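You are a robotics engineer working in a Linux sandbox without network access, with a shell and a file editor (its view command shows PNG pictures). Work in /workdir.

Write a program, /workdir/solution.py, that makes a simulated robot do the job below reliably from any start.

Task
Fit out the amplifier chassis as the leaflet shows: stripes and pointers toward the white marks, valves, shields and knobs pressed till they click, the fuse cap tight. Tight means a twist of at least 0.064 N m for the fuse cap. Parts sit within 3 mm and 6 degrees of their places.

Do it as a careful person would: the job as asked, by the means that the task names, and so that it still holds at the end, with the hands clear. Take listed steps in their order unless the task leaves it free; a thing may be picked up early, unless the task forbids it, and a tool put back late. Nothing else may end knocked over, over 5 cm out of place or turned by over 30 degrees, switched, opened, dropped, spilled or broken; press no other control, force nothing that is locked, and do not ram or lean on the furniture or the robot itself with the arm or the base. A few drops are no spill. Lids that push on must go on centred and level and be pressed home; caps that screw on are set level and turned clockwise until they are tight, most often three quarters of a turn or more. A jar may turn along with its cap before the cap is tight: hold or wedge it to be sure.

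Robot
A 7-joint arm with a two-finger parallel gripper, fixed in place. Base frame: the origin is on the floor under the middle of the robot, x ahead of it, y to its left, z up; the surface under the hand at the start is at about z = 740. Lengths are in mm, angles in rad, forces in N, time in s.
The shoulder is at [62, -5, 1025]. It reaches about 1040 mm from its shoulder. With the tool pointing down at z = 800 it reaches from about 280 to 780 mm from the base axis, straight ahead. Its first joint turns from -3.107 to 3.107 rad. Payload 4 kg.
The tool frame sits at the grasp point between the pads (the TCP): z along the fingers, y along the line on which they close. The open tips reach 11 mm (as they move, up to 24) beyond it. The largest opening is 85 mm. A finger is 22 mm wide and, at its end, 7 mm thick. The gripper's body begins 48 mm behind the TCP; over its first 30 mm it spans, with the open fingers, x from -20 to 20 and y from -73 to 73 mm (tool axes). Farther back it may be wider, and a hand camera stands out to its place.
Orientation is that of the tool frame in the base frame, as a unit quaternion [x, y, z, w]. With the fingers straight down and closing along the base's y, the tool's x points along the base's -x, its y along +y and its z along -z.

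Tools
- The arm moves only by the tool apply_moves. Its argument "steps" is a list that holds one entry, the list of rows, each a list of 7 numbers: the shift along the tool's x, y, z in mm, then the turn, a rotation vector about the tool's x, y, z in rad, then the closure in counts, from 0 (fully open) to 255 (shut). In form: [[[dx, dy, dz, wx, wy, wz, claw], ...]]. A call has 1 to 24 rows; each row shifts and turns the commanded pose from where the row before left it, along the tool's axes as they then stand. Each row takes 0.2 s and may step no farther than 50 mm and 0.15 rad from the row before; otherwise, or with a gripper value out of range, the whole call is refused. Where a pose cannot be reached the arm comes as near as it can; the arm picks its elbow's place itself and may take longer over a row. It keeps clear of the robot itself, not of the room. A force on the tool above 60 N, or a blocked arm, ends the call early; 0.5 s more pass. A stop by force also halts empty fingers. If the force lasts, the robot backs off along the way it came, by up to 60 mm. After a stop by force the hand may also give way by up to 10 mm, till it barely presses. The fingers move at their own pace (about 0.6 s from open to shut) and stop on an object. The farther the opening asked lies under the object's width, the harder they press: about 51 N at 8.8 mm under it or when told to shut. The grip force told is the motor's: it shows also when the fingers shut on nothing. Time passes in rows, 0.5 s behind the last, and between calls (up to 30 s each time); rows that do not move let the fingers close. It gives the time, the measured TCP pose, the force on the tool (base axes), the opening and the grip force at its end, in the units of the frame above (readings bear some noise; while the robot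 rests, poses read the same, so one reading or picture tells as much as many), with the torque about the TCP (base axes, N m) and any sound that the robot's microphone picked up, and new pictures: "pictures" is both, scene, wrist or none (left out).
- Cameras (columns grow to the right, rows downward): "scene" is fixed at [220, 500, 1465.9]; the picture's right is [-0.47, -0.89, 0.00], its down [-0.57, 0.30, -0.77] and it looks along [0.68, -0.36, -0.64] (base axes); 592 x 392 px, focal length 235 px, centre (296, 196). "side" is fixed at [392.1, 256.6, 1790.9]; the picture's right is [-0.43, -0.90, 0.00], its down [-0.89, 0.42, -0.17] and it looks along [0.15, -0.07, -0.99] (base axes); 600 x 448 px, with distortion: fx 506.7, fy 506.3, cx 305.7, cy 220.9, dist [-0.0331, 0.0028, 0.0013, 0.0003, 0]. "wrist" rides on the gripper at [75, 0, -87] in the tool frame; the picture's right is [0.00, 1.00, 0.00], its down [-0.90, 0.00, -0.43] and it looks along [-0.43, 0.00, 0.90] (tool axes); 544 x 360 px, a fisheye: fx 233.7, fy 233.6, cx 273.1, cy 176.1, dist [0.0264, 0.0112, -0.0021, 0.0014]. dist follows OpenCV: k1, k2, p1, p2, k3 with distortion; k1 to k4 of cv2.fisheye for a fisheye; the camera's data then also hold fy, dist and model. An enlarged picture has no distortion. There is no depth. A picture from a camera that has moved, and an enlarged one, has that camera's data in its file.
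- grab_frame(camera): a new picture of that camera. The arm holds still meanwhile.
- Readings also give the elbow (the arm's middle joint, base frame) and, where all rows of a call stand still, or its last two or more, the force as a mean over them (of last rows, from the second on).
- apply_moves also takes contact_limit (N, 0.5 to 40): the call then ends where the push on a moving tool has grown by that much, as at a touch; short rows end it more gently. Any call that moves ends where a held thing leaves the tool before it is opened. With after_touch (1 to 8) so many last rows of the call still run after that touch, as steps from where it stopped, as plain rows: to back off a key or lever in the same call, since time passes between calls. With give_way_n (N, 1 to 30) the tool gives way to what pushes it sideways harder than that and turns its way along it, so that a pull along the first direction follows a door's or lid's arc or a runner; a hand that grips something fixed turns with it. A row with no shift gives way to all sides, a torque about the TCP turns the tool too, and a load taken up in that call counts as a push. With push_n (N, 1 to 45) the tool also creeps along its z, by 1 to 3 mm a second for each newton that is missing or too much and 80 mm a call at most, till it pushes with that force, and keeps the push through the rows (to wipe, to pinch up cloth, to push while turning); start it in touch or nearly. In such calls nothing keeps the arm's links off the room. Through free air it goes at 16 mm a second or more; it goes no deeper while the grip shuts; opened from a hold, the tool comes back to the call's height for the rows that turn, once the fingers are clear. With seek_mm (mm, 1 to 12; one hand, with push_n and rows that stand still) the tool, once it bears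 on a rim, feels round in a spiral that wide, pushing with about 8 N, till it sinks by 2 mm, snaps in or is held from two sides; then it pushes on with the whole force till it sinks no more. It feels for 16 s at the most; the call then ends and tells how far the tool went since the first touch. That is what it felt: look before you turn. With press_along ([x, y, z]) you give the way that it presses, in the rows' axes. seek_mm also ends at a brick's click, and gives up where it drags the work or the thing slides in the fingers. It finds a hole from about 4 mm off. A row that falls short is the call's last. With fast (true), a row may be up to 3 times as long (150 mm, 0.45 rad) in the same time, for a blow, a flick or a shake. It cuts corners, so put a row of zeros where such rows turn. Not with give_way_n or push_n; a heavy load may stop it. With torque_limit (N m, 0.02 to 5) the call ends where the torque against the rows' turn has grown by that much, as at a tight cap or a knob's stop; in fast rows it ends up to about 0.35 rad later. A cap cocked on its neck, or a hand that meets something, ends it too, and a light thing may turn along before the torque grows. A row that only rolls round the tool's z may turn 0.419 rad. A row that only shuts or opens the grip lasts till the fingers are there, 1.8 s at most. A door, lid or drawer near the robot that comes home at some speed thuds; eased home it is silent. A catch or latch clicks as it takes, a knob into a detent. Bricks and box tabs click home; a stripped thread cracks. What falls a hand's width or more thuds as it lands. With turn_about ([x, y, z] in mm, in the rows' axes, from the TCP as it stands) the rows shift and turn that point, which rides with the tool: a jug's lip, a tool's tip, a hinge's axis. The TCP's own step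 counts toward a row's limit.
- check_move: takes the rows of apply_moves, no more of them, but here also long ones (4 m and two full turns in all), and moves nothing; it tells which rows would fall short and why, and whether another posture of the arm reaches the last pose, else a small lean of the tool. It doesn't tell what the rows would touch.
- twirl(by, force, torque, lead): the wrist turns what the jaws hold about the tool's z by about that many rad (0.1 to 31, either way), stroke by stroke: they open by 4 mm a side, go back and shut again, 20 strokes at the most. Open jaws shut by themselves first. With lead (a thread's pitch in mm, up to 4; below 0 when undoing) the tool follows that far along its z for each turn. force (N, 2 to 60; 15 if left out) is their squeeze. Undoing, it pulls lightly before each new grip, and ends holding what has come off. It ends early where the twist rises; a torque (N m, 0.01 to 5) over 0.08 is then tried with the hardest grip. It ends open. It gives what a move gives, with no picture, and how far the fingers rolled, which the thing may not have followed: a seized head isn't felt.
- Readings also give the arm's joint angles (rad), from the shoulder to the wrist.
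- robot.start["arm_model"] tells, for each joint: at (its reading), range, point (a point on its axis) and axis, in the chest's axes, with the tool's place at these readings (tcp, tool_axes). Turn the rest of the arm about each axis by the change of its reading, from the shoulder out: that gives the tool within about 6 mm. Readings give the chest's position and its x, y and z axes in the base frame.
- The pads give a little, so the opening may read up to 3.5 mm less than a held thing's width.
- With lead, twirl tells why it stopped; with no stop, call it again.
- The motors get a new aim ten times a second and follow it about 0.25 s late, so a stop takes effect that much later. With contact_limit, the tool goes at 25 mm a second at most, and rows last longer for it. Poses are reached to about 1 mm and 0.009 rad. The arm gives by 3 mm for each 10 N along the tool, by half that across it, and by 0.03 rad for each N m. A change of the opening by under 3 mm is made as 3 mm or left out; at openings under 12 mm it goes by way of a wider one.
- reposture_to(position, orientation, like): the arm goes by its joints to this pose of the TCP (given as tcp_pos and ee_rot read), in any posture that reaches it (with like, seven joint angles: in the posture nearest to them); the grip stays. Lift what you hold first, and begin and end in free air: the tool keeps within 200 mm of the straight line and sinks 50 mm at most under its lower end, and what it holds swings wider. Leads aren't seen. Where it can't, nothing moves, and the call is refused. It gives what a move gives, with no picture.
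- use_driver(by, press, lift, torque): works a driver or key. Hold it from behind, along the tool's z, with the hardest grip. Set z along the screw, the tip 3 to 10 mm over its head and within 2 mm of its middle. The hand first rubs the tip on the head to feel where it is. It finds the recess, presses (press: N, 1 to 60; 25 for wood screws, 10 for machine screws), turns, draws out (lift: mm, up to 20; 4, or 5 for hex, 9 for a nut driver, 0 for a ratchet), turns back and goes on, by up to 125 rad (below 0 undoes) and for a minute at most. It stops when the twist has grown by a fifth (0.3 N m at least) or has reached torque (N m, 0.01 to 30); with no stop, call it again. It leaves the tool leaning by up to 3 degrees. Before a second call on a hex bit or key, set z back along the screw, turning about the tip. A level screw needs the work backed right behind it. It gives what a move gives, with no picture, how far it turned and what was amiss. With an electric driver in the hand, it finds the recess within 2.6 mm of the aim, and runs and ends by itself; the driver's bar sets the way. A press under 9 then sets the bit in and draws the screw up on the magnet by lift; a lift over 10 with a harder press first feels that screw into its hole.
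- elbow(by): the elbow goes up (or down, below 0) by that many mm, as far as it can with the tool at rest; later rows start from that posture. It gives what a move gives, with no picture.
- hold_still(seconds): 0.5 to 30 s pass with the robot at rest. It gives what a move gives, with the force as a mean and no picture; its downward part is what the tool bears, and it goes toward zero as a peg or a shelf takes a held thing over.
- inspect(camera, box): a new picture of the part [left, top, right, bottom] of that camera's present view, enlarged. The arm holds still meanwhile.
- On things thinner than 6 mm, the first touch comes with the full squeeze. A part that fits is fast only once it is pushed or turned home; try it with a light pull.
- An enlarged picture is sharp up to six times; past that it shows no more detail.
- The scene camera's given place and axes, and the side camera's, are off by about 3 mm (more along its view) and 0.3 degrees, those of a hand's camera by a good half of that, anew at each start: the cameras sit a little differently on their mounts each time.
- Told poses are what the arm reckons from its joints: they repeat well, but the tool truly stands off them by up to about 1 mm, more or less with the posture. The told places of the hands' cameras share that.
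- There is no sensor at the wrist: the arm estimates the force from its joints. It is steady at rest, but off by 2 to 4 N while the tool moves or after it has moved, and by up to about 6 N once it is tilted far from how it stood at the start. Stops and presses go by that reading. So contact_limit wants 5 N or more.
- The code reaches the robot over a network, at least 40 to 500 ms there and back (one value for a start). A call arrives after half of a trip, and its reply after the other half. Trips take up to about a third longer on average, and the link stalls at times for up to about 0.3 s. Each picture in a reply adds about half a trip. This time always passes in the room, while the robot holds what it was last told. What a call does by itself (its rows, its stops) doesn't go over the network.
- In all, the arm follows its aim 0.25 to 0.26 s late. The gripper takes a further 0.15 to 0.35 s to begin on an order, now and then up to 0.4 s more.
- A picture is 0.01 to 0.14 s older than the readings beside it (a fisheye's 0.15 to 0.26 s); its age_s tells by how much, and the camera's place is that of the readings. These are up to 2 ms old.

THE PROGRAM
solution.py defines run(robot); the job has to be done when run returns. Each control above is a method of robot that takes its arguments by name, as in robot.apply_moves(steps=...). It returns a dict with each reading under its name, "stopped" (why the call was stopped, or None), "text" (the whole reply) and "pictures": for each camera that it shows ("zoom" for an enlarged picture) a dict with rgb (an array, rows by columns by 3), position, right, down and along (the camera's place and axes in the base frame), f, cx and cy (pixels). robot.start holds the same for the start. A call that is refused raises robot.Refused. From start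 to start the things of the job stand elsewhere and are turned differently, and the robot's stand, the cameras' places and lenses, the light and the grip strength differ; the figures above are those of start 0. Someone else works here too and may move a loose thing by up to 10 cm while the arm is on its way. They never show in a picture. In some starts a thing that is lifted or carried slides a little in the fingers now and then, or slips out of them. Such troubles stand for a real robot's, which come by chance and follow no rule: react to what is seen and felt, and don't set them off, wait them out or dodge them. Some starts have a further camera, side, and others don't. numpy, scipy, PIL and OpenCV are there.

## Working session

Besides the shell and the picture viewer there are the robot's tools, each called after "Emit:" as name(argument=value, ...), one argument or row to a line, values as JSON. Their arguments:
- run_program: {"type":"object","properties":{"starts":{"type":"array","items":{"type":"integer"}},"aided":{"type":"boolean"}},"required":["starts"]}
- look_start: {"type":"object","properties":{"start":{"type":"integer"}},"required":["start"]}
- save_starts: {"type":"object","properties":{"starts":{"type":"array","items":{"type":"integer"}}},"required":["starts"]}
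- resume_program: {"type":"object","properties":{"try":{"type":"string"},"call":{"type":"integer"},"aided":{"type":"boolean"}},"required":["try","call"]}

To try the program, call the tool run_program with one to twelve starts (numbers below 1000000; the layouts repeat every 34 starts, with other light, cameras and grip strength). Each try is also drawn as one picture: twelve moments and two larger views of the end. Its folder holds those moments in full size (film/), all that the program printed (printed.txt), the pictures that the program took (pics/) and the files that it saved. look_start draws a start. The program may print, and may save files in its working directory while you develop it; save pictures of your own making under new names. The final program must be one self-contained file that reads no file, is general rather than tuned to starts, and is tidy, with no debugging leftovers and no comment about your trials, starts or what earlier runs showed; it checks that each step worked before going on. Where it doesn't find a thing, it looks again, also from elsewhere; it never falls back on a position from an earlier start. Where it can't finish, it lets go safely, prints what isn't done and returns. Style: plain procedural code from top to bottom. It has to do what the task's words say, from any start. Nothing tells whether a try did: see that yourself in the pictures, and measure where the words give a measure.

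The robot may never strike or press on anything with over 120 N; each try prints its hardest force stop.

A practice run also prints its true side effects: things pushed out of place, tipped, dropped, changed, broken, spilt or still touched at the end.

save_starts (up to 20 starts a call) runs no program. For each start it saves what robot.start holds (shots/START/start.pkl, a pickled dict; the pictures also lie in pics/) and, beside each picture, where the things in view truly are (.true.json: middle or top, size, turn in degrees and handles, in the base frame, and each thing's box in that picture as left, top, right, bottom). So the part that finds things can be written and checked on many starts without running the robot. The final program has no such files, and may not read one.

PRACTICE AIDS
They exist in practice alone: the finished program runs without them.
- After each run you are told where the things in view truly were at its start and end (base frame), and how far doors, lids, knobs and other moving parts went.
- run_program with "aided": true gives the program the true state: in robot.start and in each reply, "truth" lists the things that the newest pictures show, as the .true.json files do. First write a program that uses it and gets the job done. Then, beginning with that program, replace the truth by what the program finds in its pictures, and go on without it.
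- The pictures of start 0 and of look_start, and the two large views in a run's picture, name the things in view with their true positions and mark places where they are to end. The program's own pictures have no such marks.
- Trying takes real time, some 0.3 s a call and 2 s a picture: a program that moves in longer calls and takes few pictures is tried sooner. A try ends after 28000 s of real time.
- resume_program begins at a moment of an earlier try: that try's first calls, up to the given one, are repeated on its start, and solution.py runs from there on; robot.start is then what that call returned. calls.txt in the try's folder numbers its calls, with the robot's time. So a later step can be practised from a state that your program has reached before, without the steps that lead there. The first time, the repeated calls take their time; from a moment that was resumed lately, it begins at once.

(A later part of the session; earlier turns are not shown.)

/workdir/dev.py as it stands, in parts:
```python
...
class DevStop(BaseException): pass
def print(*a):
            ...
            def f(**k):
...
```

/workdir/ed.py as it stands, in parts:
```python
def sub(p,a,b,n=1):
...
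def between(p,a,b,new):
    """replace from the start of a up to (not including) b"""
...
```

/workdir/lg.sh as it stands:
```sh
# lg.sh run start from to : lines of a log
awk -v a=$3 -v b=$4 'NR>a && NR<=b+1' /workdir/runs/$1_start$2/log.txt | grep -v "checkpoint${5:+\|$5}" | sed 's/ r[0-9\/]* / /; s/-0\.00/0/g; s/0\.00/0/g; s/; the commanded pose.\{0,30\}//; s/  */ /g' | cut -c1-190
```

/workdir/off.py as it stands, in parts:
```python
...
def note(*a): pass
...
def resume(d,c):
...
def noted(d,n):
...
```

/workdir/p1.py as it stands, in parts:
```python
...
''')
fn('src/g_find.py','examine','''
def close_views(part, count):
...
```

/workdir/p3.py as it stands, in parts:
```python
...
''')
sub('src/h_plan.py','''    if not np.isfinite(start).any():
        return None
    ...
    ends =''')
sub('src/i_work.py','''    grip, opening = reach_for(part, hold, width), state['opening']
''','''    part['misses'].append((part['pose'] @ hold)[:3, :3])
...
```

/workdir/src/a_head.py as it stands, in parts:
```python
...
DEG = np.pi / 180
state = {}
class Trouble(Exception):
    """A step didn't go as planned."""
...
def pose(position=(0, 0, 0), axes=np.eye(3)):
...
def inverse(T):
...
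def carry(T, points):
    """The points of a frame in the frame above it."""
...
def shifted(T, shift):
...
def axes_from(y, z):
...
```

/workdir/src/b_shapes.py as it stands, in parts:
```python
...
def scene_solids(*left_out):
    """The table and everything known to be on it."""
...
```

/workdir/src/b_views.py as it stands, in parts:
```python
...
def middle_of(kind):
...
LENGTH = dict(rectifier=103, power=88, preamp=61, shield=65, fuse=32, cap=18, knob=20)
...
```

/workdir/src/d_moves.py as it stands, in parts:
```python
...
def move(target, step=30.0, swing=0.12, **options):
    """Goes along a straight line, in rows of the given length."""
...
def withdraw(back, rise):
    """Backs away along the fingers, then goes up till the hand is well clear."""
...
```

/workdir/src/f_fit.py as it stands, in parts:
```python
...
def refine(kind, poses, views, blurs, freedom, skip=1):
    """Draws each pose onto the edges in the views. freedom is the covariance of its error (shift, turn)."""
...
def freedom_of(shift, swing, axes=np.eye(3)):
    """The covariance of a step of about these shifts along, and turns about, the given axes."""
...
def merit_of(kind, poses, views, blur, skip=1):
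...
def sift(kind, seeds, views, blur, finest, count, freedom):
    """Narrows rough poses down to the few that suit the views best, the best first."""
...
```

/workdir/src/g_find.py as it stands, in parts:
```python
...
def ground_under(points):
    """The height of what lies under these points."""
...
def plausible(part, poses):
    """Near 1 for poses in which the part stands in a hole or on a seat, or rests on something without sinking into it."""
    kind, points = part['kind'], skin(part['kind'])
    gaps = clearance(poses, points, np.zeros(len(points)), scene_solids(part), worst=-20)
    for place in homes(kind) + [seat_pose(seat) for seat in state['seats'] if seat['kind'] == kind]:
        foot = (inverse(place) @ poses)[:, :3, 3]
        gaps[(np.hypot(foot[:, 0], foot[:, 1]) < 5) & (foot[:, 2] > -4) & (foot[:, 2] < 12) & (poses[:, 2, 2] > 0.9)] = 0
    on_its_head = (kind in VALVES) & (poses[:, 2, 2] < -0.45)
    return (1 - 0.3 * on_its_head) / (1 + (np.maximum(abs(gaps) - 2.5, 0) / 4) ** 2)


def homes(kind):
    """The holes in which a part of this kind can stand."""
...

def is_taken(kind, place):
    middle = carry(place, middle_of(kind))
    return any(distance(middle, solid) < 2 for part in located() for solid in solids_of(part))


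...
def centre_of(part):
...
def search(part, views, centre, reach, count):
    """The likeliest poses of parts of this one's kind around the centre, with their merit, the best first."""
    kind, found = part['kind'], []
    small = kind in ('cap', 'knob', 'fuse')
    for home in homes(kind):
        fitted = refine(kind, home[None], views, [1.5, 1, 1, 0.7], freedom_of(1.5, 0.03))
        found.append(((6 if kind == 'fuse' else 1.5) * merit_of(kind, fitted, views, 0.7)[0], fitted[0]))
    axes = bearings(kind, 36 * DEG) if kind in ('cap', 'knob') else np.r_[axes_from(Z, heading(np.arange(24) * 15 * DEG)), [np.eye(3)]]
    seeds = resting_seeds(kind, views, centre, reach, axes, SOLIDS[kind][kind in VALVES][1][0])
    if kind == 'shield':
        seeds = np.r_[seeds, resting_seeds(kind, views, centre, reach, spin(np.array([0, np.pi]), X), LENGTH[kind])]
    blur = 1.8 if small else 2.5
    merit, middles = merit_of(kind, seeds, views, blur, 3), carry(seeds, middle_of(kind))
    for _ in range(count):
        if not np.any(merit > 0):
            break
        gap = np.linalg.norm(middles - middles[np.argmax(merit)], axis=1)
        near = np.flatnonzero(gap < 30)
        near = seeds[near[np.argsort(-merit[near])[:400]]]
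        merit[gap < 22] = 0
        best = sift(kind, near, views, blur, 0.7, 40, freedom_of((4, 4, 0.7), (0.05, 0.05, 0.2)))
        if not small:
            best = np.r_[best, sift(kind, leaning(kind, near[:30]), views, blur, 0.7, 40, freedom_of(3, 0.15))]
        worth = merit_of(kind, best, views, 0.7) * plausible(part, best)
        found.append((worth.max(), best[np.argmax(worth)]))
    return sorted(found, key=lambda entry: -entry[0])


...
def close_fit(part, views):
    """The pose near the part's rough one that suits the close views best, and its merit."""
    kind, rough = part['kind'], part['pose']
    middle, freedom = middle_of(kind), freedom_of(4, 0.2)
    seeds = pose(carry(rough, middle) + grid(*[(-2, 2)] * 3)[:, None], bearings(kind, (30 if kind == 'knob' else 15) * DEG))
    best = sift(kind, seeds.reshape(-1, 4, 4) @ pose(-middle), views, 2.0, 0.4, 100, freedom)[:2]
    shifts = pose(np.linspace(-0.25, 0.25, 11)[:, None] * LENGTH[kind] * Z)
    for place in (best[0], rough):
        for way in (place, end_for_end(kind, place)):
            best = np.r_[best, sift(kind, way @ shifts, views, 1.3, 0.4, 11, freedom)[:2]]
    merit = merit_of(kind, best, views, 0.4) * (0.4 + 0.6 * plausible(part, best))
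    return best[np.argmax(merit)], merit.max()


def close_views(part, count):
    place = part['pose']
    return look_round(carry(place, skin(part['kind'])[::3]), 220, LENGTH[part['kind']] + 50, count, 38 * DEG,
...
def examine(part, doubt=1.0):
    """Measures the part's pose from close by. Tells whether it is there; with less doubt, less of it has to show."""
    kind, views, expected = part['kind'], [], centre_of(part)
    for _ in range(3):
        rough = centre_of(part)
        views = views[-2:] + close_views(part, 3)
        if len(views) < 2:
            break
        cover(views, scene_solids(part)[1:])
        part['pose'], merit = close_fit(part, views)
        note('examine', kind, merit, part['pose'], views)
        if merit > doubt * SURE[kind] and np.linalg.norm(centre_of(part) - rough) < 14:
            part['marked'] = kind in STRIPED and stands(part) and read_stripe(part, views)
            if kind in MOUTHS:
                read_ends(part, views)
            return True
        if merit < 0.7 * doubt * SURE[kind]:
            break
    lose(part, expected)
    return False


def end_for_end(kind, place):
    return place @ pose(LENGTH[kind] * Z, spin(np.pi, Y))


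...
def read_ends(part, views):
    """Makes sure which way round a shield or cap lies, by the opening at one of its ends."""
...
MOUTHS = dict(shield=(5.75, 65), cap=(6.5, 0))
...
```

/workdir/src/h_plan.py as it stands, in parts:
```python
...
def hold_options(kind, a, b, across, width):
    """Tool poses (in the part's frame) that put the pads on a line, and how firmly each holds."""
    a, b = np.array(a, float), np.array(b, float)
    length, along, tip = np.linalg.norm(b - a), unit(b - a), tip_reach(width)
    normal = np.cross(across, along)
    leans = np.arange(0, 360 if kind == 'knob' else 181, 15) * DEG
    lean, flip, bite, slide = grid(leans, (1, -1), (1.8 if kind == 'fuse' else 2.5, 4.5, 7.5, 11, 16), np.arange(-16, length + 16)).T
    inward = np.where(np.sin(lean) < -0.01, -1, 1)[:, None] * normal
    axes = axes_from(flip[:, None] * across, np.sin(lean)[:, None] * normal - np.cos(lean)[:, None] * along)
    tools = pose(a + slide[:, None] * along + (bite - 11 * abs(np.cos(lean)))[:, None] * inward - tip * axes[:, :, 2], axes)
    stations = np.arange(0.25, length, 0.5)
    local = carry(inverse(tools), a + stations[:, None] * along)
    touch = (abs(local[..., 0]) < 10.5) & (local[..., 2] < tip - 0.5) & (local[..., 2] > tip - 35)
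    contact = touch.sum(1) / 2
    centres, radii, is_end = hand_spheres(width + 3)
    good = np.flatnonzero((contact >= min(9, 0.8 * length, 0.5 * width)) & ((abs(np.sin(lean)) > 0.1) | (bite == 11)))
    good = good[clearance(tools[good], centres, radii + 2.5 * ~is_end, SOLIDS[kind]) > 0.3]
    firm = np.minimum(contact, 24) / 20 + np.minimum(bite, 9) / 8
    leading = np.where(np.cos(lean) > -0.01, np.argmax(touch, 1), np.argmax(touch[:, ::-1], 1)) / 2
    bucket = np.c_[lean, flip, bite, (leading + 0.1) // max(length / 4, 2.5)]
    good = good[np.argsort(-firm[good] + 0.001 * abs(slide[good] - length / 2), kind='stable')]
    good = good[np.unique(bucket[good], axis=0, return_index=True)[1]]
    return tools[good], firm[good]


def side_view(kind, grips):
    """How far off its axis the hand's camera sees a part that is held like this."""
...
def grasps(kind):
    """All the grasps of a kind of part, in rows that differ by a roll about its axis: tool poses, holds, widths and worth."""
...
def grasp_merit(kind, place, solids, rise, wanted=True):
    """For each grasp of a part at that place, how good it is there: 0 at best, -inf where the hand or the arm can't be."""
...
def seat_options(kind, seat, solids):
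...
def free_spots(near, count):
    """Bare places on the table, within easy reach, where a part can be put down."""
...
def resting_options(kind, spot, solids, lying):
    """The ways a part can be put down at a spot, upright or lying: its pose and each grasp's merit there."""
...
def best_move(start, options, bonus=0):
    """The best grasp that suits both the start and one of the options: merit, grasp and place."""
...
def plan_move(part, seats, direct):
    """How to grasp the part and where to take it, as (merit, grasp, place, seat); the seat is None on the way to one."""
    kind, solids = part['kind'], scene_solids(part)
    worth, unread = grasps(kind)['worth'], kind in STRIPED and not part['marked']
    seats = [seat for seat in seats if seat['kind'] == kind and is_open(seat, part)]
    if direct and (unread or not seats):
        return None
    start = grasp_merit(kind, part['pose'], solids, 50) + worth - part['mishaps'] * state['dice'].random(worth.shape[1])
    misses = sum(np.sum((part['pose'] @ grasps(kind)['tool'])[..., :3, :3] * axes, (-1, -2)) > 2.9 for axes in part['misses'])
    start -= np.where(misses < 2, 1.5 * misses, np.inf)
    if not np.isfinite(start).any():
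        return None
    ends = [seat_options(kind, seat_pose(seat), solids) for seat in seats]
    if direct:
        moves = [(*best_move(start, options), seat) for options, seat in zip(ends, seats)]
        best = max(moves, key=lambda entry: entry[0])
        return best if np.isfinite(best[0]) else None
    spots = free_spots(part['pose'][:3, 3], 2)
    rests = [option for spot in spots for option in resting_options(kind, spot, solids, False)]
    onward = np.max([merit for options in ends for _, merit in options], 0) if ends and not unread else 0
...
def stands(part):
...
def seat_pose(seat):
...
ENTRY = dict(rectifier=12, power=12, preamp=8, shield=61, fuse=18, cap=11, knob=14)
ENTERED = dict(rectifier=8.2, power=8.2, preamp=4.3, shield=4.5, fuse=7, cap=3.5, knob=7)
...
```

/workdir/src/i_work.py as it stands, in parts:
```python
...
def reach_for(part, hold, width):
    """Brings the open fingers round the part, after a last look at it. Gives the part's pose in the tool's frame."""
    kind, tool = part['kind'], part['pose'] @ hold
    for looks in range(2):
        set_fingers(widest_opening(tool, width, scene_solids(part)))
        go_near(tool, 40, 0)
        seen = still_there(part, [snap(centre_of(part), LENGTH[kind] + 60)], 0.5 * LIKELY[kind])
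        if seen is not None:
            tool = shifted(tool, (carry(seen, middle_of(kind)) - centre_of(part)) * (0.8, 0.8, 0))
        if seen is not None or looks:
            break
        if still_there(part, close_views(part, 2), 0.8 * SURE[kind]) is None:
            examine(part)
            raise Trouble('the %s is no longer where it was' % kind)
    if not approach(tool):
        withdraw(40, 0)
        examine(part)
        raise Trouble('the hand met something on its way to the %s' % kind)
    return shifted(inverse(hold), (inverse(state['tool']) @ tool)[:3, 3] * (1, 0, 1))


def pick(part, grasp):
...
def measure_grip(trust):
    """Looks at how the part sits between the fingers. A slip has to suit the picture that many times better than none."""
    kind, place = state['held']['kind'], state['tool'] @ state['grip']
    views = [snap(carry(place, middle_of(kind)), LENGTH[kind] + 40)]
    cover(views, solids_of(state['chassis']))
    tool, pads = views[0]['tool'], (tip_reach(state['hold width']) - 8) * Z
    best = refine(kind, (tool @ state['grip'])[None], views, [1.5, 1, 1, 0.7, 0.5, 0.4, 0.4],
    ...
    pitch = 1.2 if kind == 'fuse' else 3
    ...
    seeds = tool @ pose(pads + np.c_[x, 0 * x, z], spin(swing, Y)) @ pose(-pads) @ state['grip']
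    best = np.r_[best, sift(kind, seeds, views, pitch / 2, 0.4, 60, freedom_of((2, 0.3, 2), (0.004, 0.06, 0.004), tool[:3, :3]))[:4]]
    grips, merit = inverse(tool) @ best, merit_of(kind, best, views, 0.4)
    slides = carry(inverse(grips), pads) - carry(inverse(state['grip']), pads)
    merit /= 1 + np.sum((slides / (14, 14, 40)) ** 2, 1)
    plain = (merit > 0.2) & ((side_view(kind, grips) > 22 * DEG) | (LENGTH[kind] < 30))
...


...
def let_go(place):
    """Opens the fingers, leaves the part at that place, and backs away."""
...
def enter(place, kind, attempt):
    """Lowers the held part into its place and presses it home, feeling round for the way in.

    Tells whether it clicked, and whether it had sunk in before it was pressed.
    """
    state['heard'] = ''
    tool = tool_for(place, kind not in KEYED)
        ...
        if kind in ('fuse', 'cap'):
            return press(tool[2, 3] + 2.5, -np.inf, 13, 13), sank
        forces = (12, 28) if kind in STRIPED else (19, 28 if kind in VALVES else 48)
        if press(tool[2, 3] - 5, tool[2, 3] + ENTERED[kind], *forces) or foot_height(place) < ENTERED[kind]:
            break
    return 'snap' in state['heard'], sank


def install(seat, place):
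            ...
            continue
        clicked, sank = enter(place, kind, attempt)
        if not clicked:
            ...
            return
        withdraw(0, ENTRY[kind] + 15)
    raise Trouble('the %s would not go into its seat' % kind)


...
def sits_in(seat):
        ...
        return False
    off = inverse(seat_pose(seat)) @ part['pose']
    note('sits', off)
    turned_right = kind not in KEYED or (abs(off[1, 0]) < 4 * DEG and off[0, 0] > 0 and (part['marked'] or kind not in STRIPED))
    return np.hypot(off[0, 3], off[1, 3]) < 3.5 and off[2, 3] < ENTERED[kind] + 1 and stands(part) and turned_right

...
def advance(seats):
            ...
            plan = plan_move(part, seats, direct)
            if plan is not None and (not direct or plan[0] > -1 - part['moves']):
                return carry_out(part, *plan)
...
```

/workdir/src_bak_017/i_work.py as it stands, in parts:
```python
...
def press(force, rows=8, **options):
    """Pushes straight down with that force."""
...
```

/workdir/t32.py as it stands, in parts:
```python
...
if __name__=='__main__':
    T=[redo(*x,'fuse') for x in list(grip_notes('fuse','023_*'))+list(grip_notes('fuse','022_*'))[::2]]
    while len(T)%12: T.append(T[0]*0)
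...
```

View /workdir/tmp/v.png

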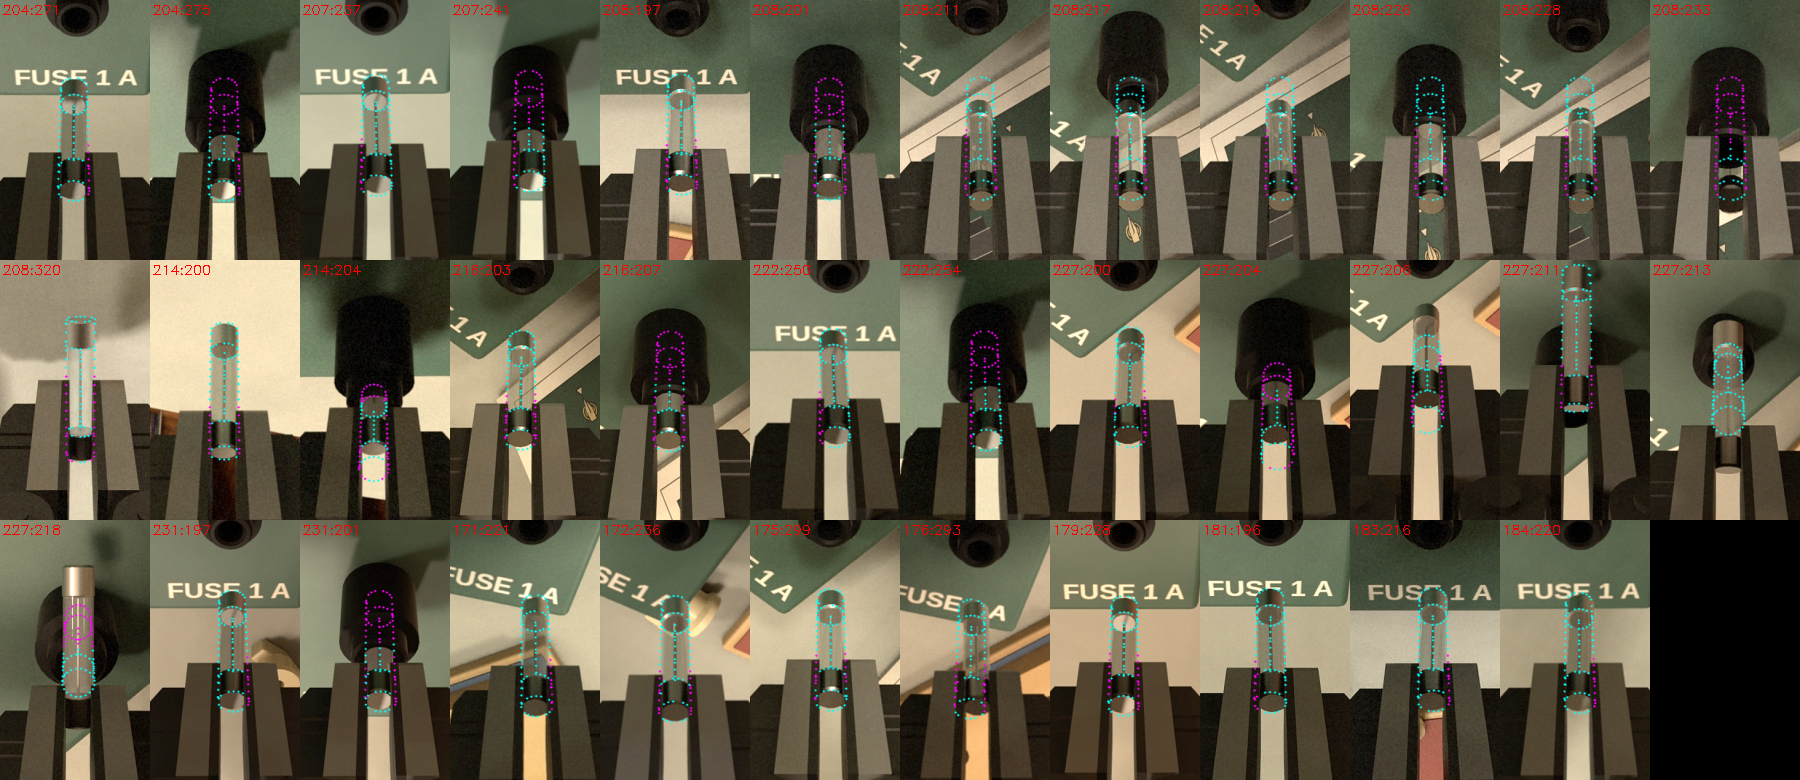

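```bash
cd /workdir; export OMP_NUM_THREADS=1 OPENBLAS_NUM_THREADS=1; python3 - <<'E'
exec(open('ed.py').read())
sub('src/i_work.py',"""    best = np.r_[best, sift(""","""    seeds = seeds[(side_view(kind, inverse(tool) @ seeds) > 22 * DEG) | (LENGTH[kind] < 30)]
    best = np.r_[best, sift(""")
sub('src/i_work.py',"""    merit /= 1 + np.sum(""","""    merit *= (np.sin(side_view(kind, grips)) / 0.7) ** (kind == 'fuse')
    merit /= 1 + np.sum(""")
sub('src/i_work.py',"tool[:3, :3]))[:4]]","tool[:3, :3]))]")
E
sed -i "s/list(grip_notes('fuse','023_\*'))+list(grip_notes('fuse','022_\*'))\[::2\]/[x for x in grip_notes('fuse','023_*') if x[0][-3:] in ('208','227','214')]+list(grip_notes('fuse','022_*'))[::2]/" t32.py; python3 t32.py
```

```text
208 197 [0.27 0.07 0.07] 0 side 42 [ 0.18  0.54 -0.78] tilt 0 0.8s
208 201 [0.19 0.21 0.19] 0 side 42 [0. 0. 0.] tilt 0 0.4s
208 211 [0.06 0.17 0.19] 13 side 38 [ 4.36 -4.86  1.33] tilt 8 0.4s
208 217 [0.12 0.32 0.3 ] 1 side 39 [ 5.33 -5.75 -0.48] tilt 6 0.4s
208 219 [0.16 0.32 0.16] 4 side 38 [ 4.01 -4.47  1.84] tilt 7 0.4s
208 226 [0.05 0.08 0.29] 3 side 44 [ 5.14 -5.29 -1.9 ] tilt 1 0.4s
208 228 [0.04 0.17 0.17] 13 side 35 [ 5.91 -5.82  2.3 ] tilt 11 0.4s
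208 233 [0.1  0.06 0.06] 0 side 44 [0. 0. 0.] tilt 0 0.4s
208 320 [0.52 0.19 0.2 ] 0 side 76 [-0.02 -0.26 -0.49] tilt 0 0.5s
214 200 [0.57 0.46 0.56] 0 side 56 [0.61 0.12 0.34] tilt 0 0.4s
214 204 [0.06 0.16 0.14] 5 side 50 [12.12  0.   -4.23] tilt 7 0.4s
227 200 [0.37 0.35 0.37] 0 side 42 [ 0.54  0.06 -0.1 ] tilt 0 0.4s
227 204 [0.17 0.19 0.21] 9 side 39 [ 2.15 -2.2   4.88] tilt 5 0.5s
227 206 [0.22 0.09 0.1 ] 17 side 40 [-2.46  2.11 -4.94] tilt 12 0.5s
227 211 [0.06 0.6  0.26] 1 side 65 [-14.85  14.51   2.96] tilt 41 0.4s
227 213 [0.17 0.36 0.29] 6 side 64 [-8.43  8.38 12.44] tilt 39 0.5s
227 218 [0.22 0.24 0.25] 9 side 49 [-8.24  8.24  3.4 ] tilt 26 0.5s
171 221 [0.21 0.25 0.22] 0 side 43 [ 0.7  -0.75  0.73] tilt 0 0.5s
172 236 [0.31 0.2  0.18] 0 side 42 [ 0.03 -0.14  0.04] tilt 0 0.5s
175 299 [0.34 0.2  0.2 ] 0 side 42 [ 0.2  -0.22 -0.16] tilt 0 0.5s
176 293 [0.11 0.11 0.1 ] 0 side 42 [0. 0. 0.] tilt 0 0.4s
179 228 [0.41 0.11 0.43] 0 side 43 [ 0.08 -0.97  0.54] tilt 0 0.4s
181 196 [0.37 0.41 0.14] 0 side 42 [-0.46  0.65 -0.69] tilt 0 0.4s
183 216 [0.29 0.08 0.08] 0 side 42 [ 0.47  0.21 -0.16] tilt 0 0.5s
184 220 [0.25 0.16 0.08] 0 side 42 [ 0.43 -0.37  0.09] tilt 0 0.4s
```

View /workdir/tmp/v.png

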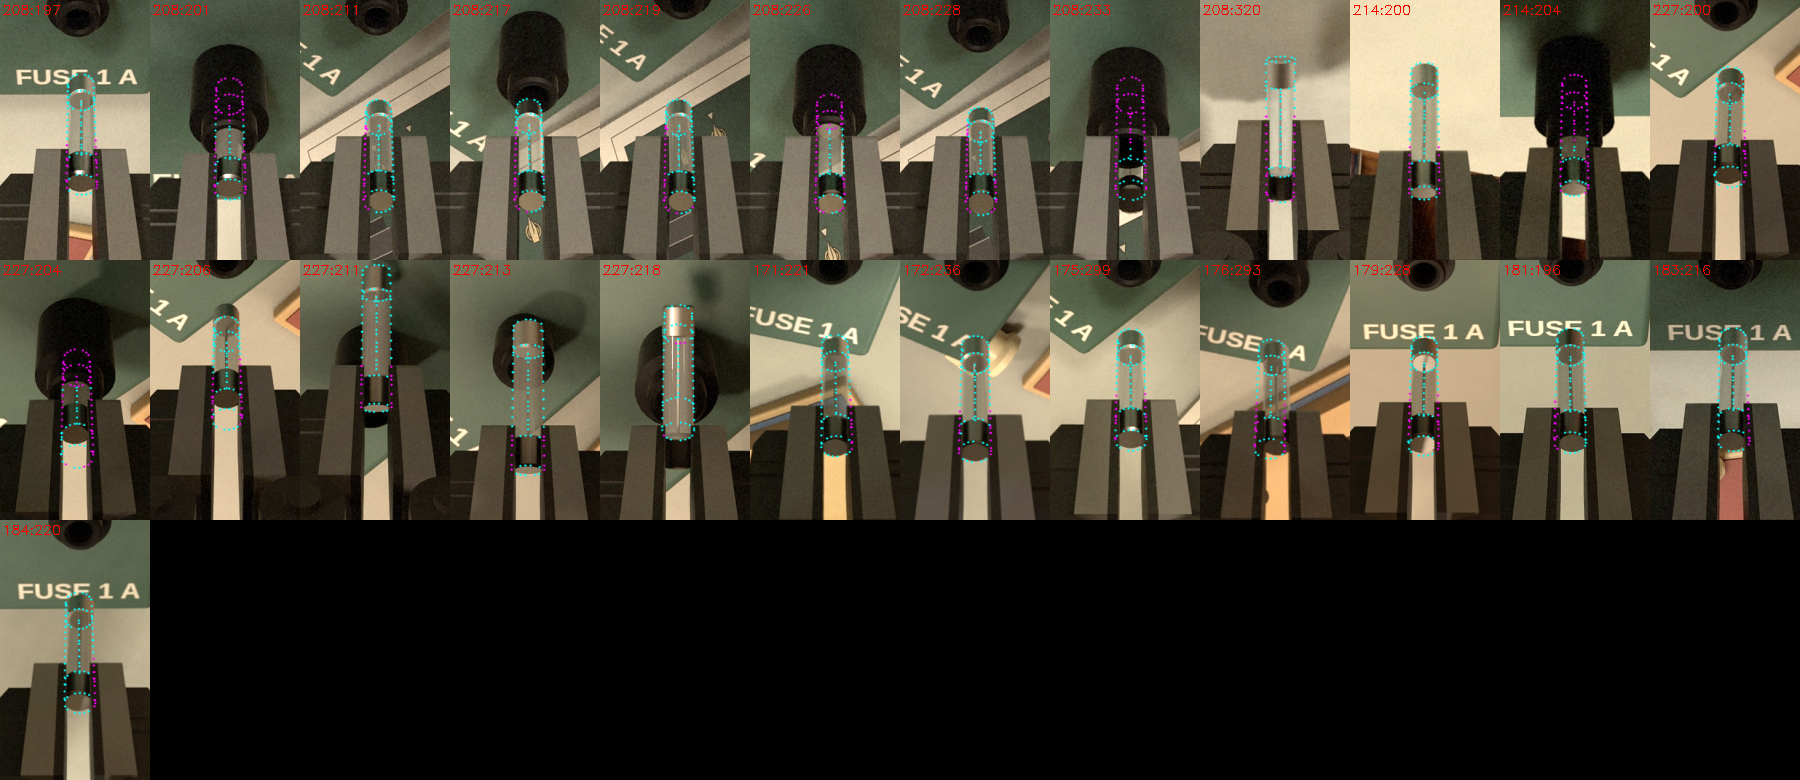

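```bash
cd /workdir; export OMP_NUM_THREADS=1 OPENBLAS_NUM_THREADS=1; cat > p4.py <<'E'
exec(open('ed.py').read())
sub('src/i_work.py','''feeling round for the way in.

    Tells whether it clicked, and whether it had sunk in before it was pressed.
    """
''','''feeling round for the way in. Tells whether it surely went in."""
''')
sub('src/i_work.py','''            return press(tool[2, 3] + 2.5, -np.inf, 13, 13), sank
''','''            return sank or press(tool[2, 3] + 2.5, -np.inf, 13, 13)
''')
sub('src/i_work.py',"    return 'snap' in state['heard'], sank\n","    return sank or 'snap' in state['heard']\n")
between('src/i_work.py',"        clicked, sank = enter","        withdraw(0, ENTRY[kind] + 15)",'''        inside = enter(place, kind, attempt)
        if not inside:
            part['marked'] = False
            measure_grip(1.15 if kind not in ('fuse', 'cap') else 1.6)
            off = inverse(place) @ state['tool'] @ state['grip']
            inside = -8 < off[2, 3] < ENTERED[kind] and np.hypot(off[0, 3], off[1, 3]) < 2.8 and off[2, 2] > 0.99
        note('height', inside, state['heard'], inverse(place) @ state['tool'] @ state['grip'])
        if inside:
            let_go(place)
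            part['seat'], seat['part'], seat['done'] = seat, part, 'snap' in state['heard']
            return
''')
sub('src/g_find.py','''    merit = merit_of(kind, best, views, 0.4) * (0.4 + 0.6 * plausible(part, best))
''','''    merit = merit_of(kind, best, views, 0.4) * (0.4 + 0.6 * plausible(part, best))
    if kind == 'fuse':
        upright = np.array([place @ pose(z * Z) for place in holders(kind) for z in (-3, -1)])
        upright = refine(kind, upright, views, [1, 0.7, 0.5, 0.4], freedom_of((0.7, 0.7, 1.2), 0.015))
        best, merit = np.r_[best, upright], np.r_[merit, 1.4 * merit_of(kind, upright, views, 0.5)]
''')
sub('src/g_find.py','''    for place in homes(kind) + [seat_pose(seat) for seat in state['seats'] if seat['kind'] == kind]:
''','''    gaps[(kind == 'fuse') & (abs(poses[:, 2, 2]) > 0.5)] = 20
    for place in holders(kind):
''')
sub('src/g_find.py','''def is_taken(''','''def holders(kind):
    return homes(kind) + [seat_pose(seat) for seat in state['seats'] if seat['kind'] == kind]


def is_taken(''')
sub('src/g_find.py',"    for home in homes(kind):\n        fitted","    for home in holders(kind) if kind == 'fuse' else homes(kind):\n        fitted")
sub('src/g_find.py','''            if kind in MOUTHS:
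                read_ends(part, views)
''','''            if kind in MOUTHS:
                read_ends(part, views)
            if kind == 'fuse' and abs(part['pose'][2, 2]) < 0.1:
                lay_flat(part)
''')
sub('src/g_find.py','''def end_for_end(''','''def lay_flat(part):
    """Sets the pose of a lying fuse exactly onto what it lies on."""
    centre = centre_of(part)
    centre[2] += np.clip(ground_under(centre[None])[0] + 3.15 - centre[2], -2.5, 2.5)
    part['pose'] = pose(centre, axes_from(Z, part['pose'][:3, 2] * (1, 1, 0))) @ pose(-middle_of('fuse'))


def end_for_end(''')
sub('src/h_plan.py',"(1.8 if kind == 'fuse' else 2.5,","(2 if kind == 'fuse' else 2.5,")
sub('src/h_plan.py',"0.8 * length, 0.5 * width))","0.8 * length, (0.35 if kind == 'fuse' else 0.5) * width))")
sub('src/h_plan.py','''    if direct and (unread or not seats):
        return None
''','''    if direct and (unread or not seats):
        return None
    ends = [seat_options(kind, seat_pose(seat), solids) for seat in seats]
    if kind == 'fuse' and ends and not stands(part):
        part['pose'] = max(part['pose'], end_for_end(kind, part['pose']),
                           key=lambda place: best_move(grasp_merit(kind, place, solids, 50) + worth, ends[0])[0])
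''')
sub('src/h_plan.py','''        return None
    ends = [seat_options(kind, seat_pose(seat), solids) for seat in seats]
    if direct:''','''        return None
    if direct:''')
sub('src/i_work.py',"""(not direct or plan[0] > -1 - part['moves']):""","""(not direct or plan[0] > -1 - part['moves'] or part['kind'] == 'fuse'):""")
sub('src/i_work.py','''        raise Trouble('the hand met something on its way to the %s' % kind)
''','''        raise Trouble('the hand met something on its way to the %s' % kind)
    if kind == 'fuse' and not stands(part):
        move(shifted(state['tool'], -3 * Z), step=1, contact_limit=6)
''')
sub('src/i_work.py','''    off = inverse(seat_pose(seat)) @ part['pose']
    note('sits', off)
''','''    off = inverse(seat_pose(seat)) @ part['pose']
    aside = np.linalg.norm(carry(off, (kind == 'fuse') * LENGTH[kind] * Z)[:2])
    note('sits', off)
''')
sub('src/i_work.py',"return np.hypot(off[0, 3], off[1, 3]) < 3.5 and off[2, 3] < ENTERED[kind] + 1","return aside < 3.5 and off[2, 3] < ENTERED[kind] + 1")
E
python3 p4.py; cat > t33.py <<'E'
exec(open('off.py').read())
import re
def near_cp(d,c):
    cs=[int(f.split('cp')[-1][:-4]) for f in glob.glob('runs/%s/cp*.pkl'%d)]; resume(d,max([x for x in cs if x<=c] or [min(cs)]))
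def fuse(): return [p for p in state['parts'] if p['kind']=='fuse'][0]
for d,n,c in (('023_start208',204,559),('023_start227',221,588),('023_start214',207,600),('022_start183',223,575),('023_start204',278,690),('023_start208',236,626),('023_start208',241,647),('023_start227',237,645),('023_start227',263,750)):
    near_cp(d,c); r=noted(d,n); p=fuse(); p['pose']=r['pose']; P,m=close_fit(p,r['views'])
    seat=[s for s in state['seats'] if s['kind']=='fuse'][0]; off=inverse(seat_pose(seat))@P; print(d[-3:],n,'%.2f'%m,off[:3,3],off[:3,2])
for d,n,c in (('023_start208',252,687),('023_start208',276,802),('023_start208',289,866),('023_start227',231,625),('023_start227',270,787),('023_start227',295,906)):
    near_cp(d,c); r=noted(d,n); p=fuse(); p.update(pose=r['pose'],mishaps=0,seat=None); lay_flat(p); S=[s for s in state['seats'] if s['kind']=='fuse']; S[0]['part']=None
    t=time.time(); pl=plan_move(p,S,True) or plan_move(p,S,False)
    if pl is None: print(d[-3:],n,'none',centre_of(p)); continue
    T=grasps('fuse')['tool'][pl[1]]; print(d[-3:],n,centre_of(p),'%.2f'%pl[0],T[:3,3],T[:3,2],'world z',(p['pose']@T)[:3,2],pl[3] and 'seat',(pl[2]@T)[:3,2],'%.0fs'%(time.time()-t))
E
python3 t33.py; n=$(grep -n "plan knob" runs/023_start231/log.txt | head -1 | cut -d: -f1); sh lg.sh 023 231 $((n-1)) 500 'lean\|refit\|sweep\|candidate\|still\|poised\|chassis' | cut -c1-130 | head -70
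```

```text
208 204 0.34 [-0.2  -1.21 -3.48] [-0. -0.  1.]
227 221 0.20 [-13.62  14.93  -1.59] [ 0.32 -0.32  0.89]
214 207 0.37 [-0.68 -0.52 -2.2 ] [-0.  0.  1.]
183 223 0.42 [ 0.2   0.08 -2.73] [-0.  0.  1.]
204 278 0.37 [ 0.07 -0.39 -2.87] [-0. -0.  1.]
208 236 0.12 [-286.86  273.3   -48.2 ] [ 0.11 -0.39  0.91]
208 241 0.13 [-284.83  274.17  -48.93] [-0.23 -0.62  0.75]
227 237 0.06 [ 95.37  13.52 -16.71] [-0.18 -0.84 -0.51]
227 263 0.41 [7.83 9.83 0.68] [ 0.65 -0.76 -0.01]
208 252 [375.86 428.97 742.72] -1.75 [ 0.   19.75 45.17] [ 0.   -0.5  -0.87] world z [ 0.86  0.12 -0.5 ] seat [ 0.32  0.38 -0.87] 2s
208 276 [428.82 446.07 742.72] -1.75 [ 0.   19.75 45.17] [ 0.   -0.5  -0.87] world z [ 0.85 -0.15 -0.5 ] seat [ 0.32  0.38 -0.87] 2s
208 289 [424.05 508.23 742.72] -1.75 [ 0.   19.75 45.17] [ 0.   -0.5  -0.87] world z [ 0.87 -0.04 -0.5 ] seat [ 0.32  0.38 -0.87] 2s
227 231 [713.83 222.31 789.75] -4.45 [ 5.81 21.68 40.  ] [-0.26 -0.97 -0.  ] world z [ 0.14 -0.22 -0.97] None [ 0. -0. -1.] 16s
227 270 none [688.68 256.96 742.64]
227 295 none [668.77 248.09 742.64]
#246 c628 t1321 plan knob -0.87 0,498 <20.0 -3.4 25.3 z(-0.71 0 -0.71) yaw0.0> None
#248 c638 t1351 gripped knob 30.80 30.50
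#249 c644 t1362 grip knob [0.53 0.52] 0 78.34 <-0.1 0.0 -1.4 z(0 0 1.00) yaw-0.0> <345.8 -307.6 767.1 z(0 0 1.00) yaw-150.2>
#250 c646 t1367 put down 0.06 [0.0, 1.8, 2.4]
#251 c655 t1382 examine knob 0.65 <344.8 -308.3 739.3 z(-0.01 0.01 1.00) yaw-151.4>
#253 c655 t1382 plan knob 1.47 0,123 <0.0 11.5 36.0 z(0 -0.26 -0.97) yaw90.0> 90,-35
#255 c665 t1401 gripped knob 10.50 9.40
#256 c670 t1409 grip knob [0.39 0.39 0.35] 0 48.61 <-0.0 0.4 -0.5 z(0 0 1.00) yaw-0.0> <590.4 -18.6 825.4 z(0 0 1.00) yaw-89.3>
#259 c675 t1415 touched 1.86 [-0.42 0.08]
#264 c680 t1422 height True <-0.4 0.0 0.5 z(0 0 1.00) yaw-0.2>
#266 c683 t1426 push [-30.36 22.86 0.03] <501.6 -109.2 771.7 z(0.15 0.19 -0.97) yaw-7.7>
#267 c690 t1463 pushed None [-30.52 22.48 0.32]
#272 c708 t1498 examine knob 0.61 <449.5 -87.2 759.6 z(0.01 0.01 -1.00) yaw148.3>
#273 c708 t1498 push [-30.68 30.13 0.03] <478.0 -115.0 769.7 z(0 0 -1.00) yaw-134.5>
#274 c718 t1548 pushed None [-29.79 29.61 -0.04]
#279 c737 t1586 examine knob 0.76 <431.9 -69.9 759.7 z(0 0 -1.00) yaw136.3>
#280 c737 t1586 push [16.09 39.87 -0.01] <416.6 -107.7 769.9 z(0 0 -1.00) yaw68.0>
#281 c745 t1633 pushed None [16.57 40.31 0.54]
#286 c763 t1671 examine knob 0.76 <440.8 -48.7 759.6 z(0.01 0 -1.00) yaw112.9>
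#287 c763 t1671 push [22.06 17.25 -0.02] <413.2 -67.7 771.9 z(-0.24 0.03 -0.97) yaw38.9>
#288 c771 t1715 pushed None [21.77 16.95 0.3 ]
#293 c792 t1762 examine knob 0.73 <456.0 -39.1 760.2 z(0 0 -1.00) yaw95.6>
#294 c792 t1762 push [-21.84 37.04 0.02] <476.2 -73.3 770.4 z(0 0 -1.00) yaw-149.5>
#295 c800 t1811 pushed None [-22.1 37.39 -0.01]
#299 c818 t1847 examine knob 0.67 <441.4 -16.4 759.9 z(0 0 -1.00) yaw101.2>
#300 c818 t1847 push [-41.63 10.75 0.04] <480.0 -26.3 770.1 z(0 0 -1.00) yaw-104.5>
#301 c826 t1896 pushed None [-41.71 10.71 0.85]
#305 c844 t1931 examine knob 0.75 <415.3 -10.8 759.9 z(0.01 0 -1.00) yaw108.8>
#306 c844 t1931 push [-42.58 -6. 0.04] <454.8 -5.2 770.0 z(0 0 -1.00) yaw-82.0>
#307 c853 t1972 pushed None [-42.95 -6.43 -0.25]
#311 c871 t2008 examine knob 0.77 <389.0 -13.8 759.8 z(0.01 0 -1.00) yaw100.9>
#312 c871 t2008 push [-14.22 24.12 0.02] <403.0 -41.5 772.1 z(-0.06 -0.23 -0.97) yaw121.4>
#313 c881 t2053 pushed None [-13.21 24.08 -0.21]
#317 c900 t2092 examine knob 0.79 <380.8 -0.2 759.8 z(0.01 0 -1.00) yaw106.6>
#318 c900 t2092 push [-0.25 28. 0. ] <379.1 -31.1 772.1 z(-0.17 -0.17 -0.97) yaw-88.6>
#319 c909 t2135 pushed None [-0.12 28.23 1. ]
#323 c930 t2179 examine knob 0.73 <380.7 17.0 759.8 z(0.01 0 -1.00) yaw107.3>
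#324 c930 t2179 push [ 22.37 -16.84 -0.02] <354.9 33.9 772.1 z(-0.24 -0.03 -0.97) yaw-37.8>
#325 c937 t2221 pushed None [ 22.95 -17.52 0.17]
#329 c955 t2261 examine knob 0.63 <393.6 6.6 759.8 z(0.01 0 -1.00) yaw102.3>
#330 c955 t2261 push [19.62 19.98 -0.01] <370.5 -14.0 772.2 z(-0.24 0 -0.97) yaw-133.6>
#331 c962 t2308 pushed None [19.88 20.09 0.4 ]
#335 c980 t2345 examine knob 0.76 <404.4 18.4 759.7 z(0.01 0 -1.00) yaw86.2>
#336 c980 t2345 push [27.11 -7. -0.02] <370.1 25.2 772.0 z(-0.21 -0.12 -0.97) yaw164.7>
#337 c990 t2398 pushed None [26.71 -7.27 0.4 ]
#342 c1008 t2435 examine knob 0.66 <422.8 15.0 759.4 z(0.01 0 -1.00) yaw97.9>
#343 c1008 t2435 push [26.98 7.49 -0.02] <387.4 7.3 771.7 z(-0.21 0.12 -0.97) yaw16.4>
#344 c1017 t2480 pushed None [26.54 7.06 0.33]
#349 c1035 t2521 examine knob 0.75 <439.5 18.9 760.1 z(0.01 0 -1.00) yaw90.0>
#350 c1035 t2521 push [-41.63 10.75 0.04] <478.1 9.0 770.2 z(0 0 -1.00) yaw-104.5>
#351 c1044 t2566 pushed None [-42.16 10.19 0.98]
#355 c1063 t2604 examine knob 0.77 <413.7 25.6 759.8 z(0.01 0 -1.00) yaw83.4>
#356 c1063 t2604 push [ 24.37 -13.78 -0.02] <385.1 39.4 772.1 z(-0.23 -0.06 -0.97) yaw-30.3>
#357 c1070 t2646 pushed None [ 24.84 -13.52 0.56]
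#361 c1088 t2689 examine knob 0.62 <429.9 20.6 759.7 z(0.01 0 -1.00) yaw108.1>
#362 c1088 t2689 push [-43. -0.39 0.04] <469.7 20.9 769.9 z(0 0 -1.00) yaw-89.5>
#363 c1098 t2738 pushed None [-42.6 0.54 0.76]
#367 c1117 t2774 examine knob 0.64 <403.5 20.1 760.1 z(0.02 0 -1.00) yaw106.6>
#368 c1117 t2774 push [27.11 -7. -0.02] <373.3 25.8 772.3 z(-0.21 -0.12 -0.97) yaw164.7>
#369 c1126 t2820 pushed None [26.65 -6.79 0.07]
#374 c1144 t2859 examine knob 0.65 <418.1 16.3 759.6 z(0.01 0.01 -1.00) yaw125.0>
#375 c1144 t2859 push [-16.81 39.58 0.02] <433.8 -20.3 769.7 z(0 0 -1.00) yaw113.0>
#376 c1153 t2904 pushed None [-16.17 39.89 0.21]
#380 c1171 t2940 examine knob 0.66 <409.0 38.5 759.7 z(0 -0.01 -1.00) yaw112.9>
#381 c1171 t2940 push [27.79 -3.4 -0.02] <378.1 40.1 772.0 z(-0.19 -0.15 -0.97) yaw172.2>
#382 c1181 t2990 pushed None [27.86 -3.35 -0.12]
#386 c1199 t3027 examine knob 0.72 <424.8 38.9 759.7 z(0 0 -1.00) yaw136.2>
#387 c1199 t3027 push [ 22.37 -16.84 -0.02] <401.4 59.2 772.1 z(-0.03 0.24 -0.97) yaw-36.1>
#388 c1207 t3071 pushed None [ 22.7 -17.05 0.11]
#392 c1225 t3109 examine knob 0.72 <437.0 29.0 760.0 z(0 0 -1.00) yaw139.9>
```

```bash
cd /workdir; export OMP_NUM_THREADS=1 OPENBLAS_NUM_THREADS=1; cat > t34.py <<'E'
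exec(open('off.py').read())
resume('023_start231',909); part=[p for p in state['parts'] if p['kind']=='knob' and p['seat'] is None][0]
part['pose']=noted('023_start231',323)['pose']; part['mishaps']=0
kind='knob'; G=grasps(kind); solids=scene_solids(part); Z_=G['tool'][0,:,:3,2]
def summary(name,m):
    m=m[0]; ok=np.isfinite(m); print(name,ok.sum())
    for h in np.unique(G['hold'][ok]):
        s=ok&(G['hold']==h); ang=np.round(np.degrees(np.arctan2(Z_[s,0]+Z_[s,1],-Z_[s,2]))).astype(int); print('   hold',h,sorted(set(ang.tolist())),'%.1f'%m[s].max())
summary('all',G['worth'])
summary('start',grasp_merit(kind,part['pose'],solids,50))
spot=free_spots(part['pose'][:3,3],2)[0]; print(spot)
L=resting_options(kind,spot,solids,True); summary('lying+',np.max([m for _,m in L[0::2]],0)); summary('lying-',np.max([m for _,m in L[1::2]],0))
U=resting_options(kind,spot,solids,False); summary('up',np.max([m for _,m in U],0))
S=[s for s in state['seats'] if not s['done']]; summary('seat',seat_options(kind,seat_pose(S[0]),solids)[0][1])
E
python3 t34.py
```

```text
Traceback (most recent call last):
  File "/workdir/t34.py", line 2, in <module>
    resume('023_start231',909); part=[p for p in state['parts'] if p['kind']=='knob' and p['seat'] is None][0]
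    ~~~~~~^^^^^^^^^^^^^^^^^^^^
  File "<string>", line 46, in resume
IndexError: list index out of range
```

```bash
cd /workdir; export OMP_NUM_THREADS=1 OPENBLAS_NUM_THREADS=1; cat >> off.py <<'E'
def near_cp(d,c):
    cs=[int(f.split('cp')[-1][:-4]) for f in glob.glob('/workdir/runs/%s/cp*.pkl'%d)]; resume(d,max([x for x in cs if x<=c] or [min(cs)]))
E
sed -i "s/resume('023_start231',909)/near_cp('023_start231',930)/" t34.py; python3 t34.py
```

```text
all 1100
   hold 0 [-165, -150, -135, -120, -90, -75, -60, -45, -30, -15, 0, 15, 30, 45, 60, 75] 2.7
   hold 1 [-180, -165, -150, -135, -120, -105, -90, -75, -60, -45, -30, -15, 0, 15, 30, 45, 60, 75, 90, 105, 120, 135, 150, 165] 1.6
   hold 2 [-165, -150, -135, -120, -105, -90, -75, -60, -45, -30, -15, 0, 15, 30, 45, 60, 75, 90, 105, 120, 135, 150, 165, 180] 1.3
   hold 3 [-180, -165, -150, -135, -120, -105, -90, -75, -60, -45, -30, -15, 0, 15, 30, 45, 60, 75, 90, 105, 120, 135, 150, 165] 0.7
   hold 4 [-90, 90] 1.5
start 36
   hold 1 [-180, -165, -150, -135] -0.4
   hold 3 [-180, -165, -150, -135] 0.0
[405.99 221.93 739.07]
lying+ 50
   hold 2 [30, 45, 60, 75, 90, 105, 120, 135, 150, 165] -0.0
   hold 4 [90] -1.2
lying- 50
   hold 2 [-165, -150, -135, -120, -105, -90, -75, -60, -45, -30] -0.0
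   hold 4 [-90] -1.2
up 225
   hold 0 [-75, -60, -45, -30, -15, 0, 15, 30, 45, 60, 75] 0.0
   hold 1 [-75, -60, -15, 15, 60, 75] -0.8
   hold 2 [-75, -60, -45, -30, -15, 0, 15, 30, 45, 60, 75] 0.0
seat 70
   hold 0 [-15, 0, 15, 30, 45] -0.7
   hold 2 [-45, 0, 15] -0.7
```

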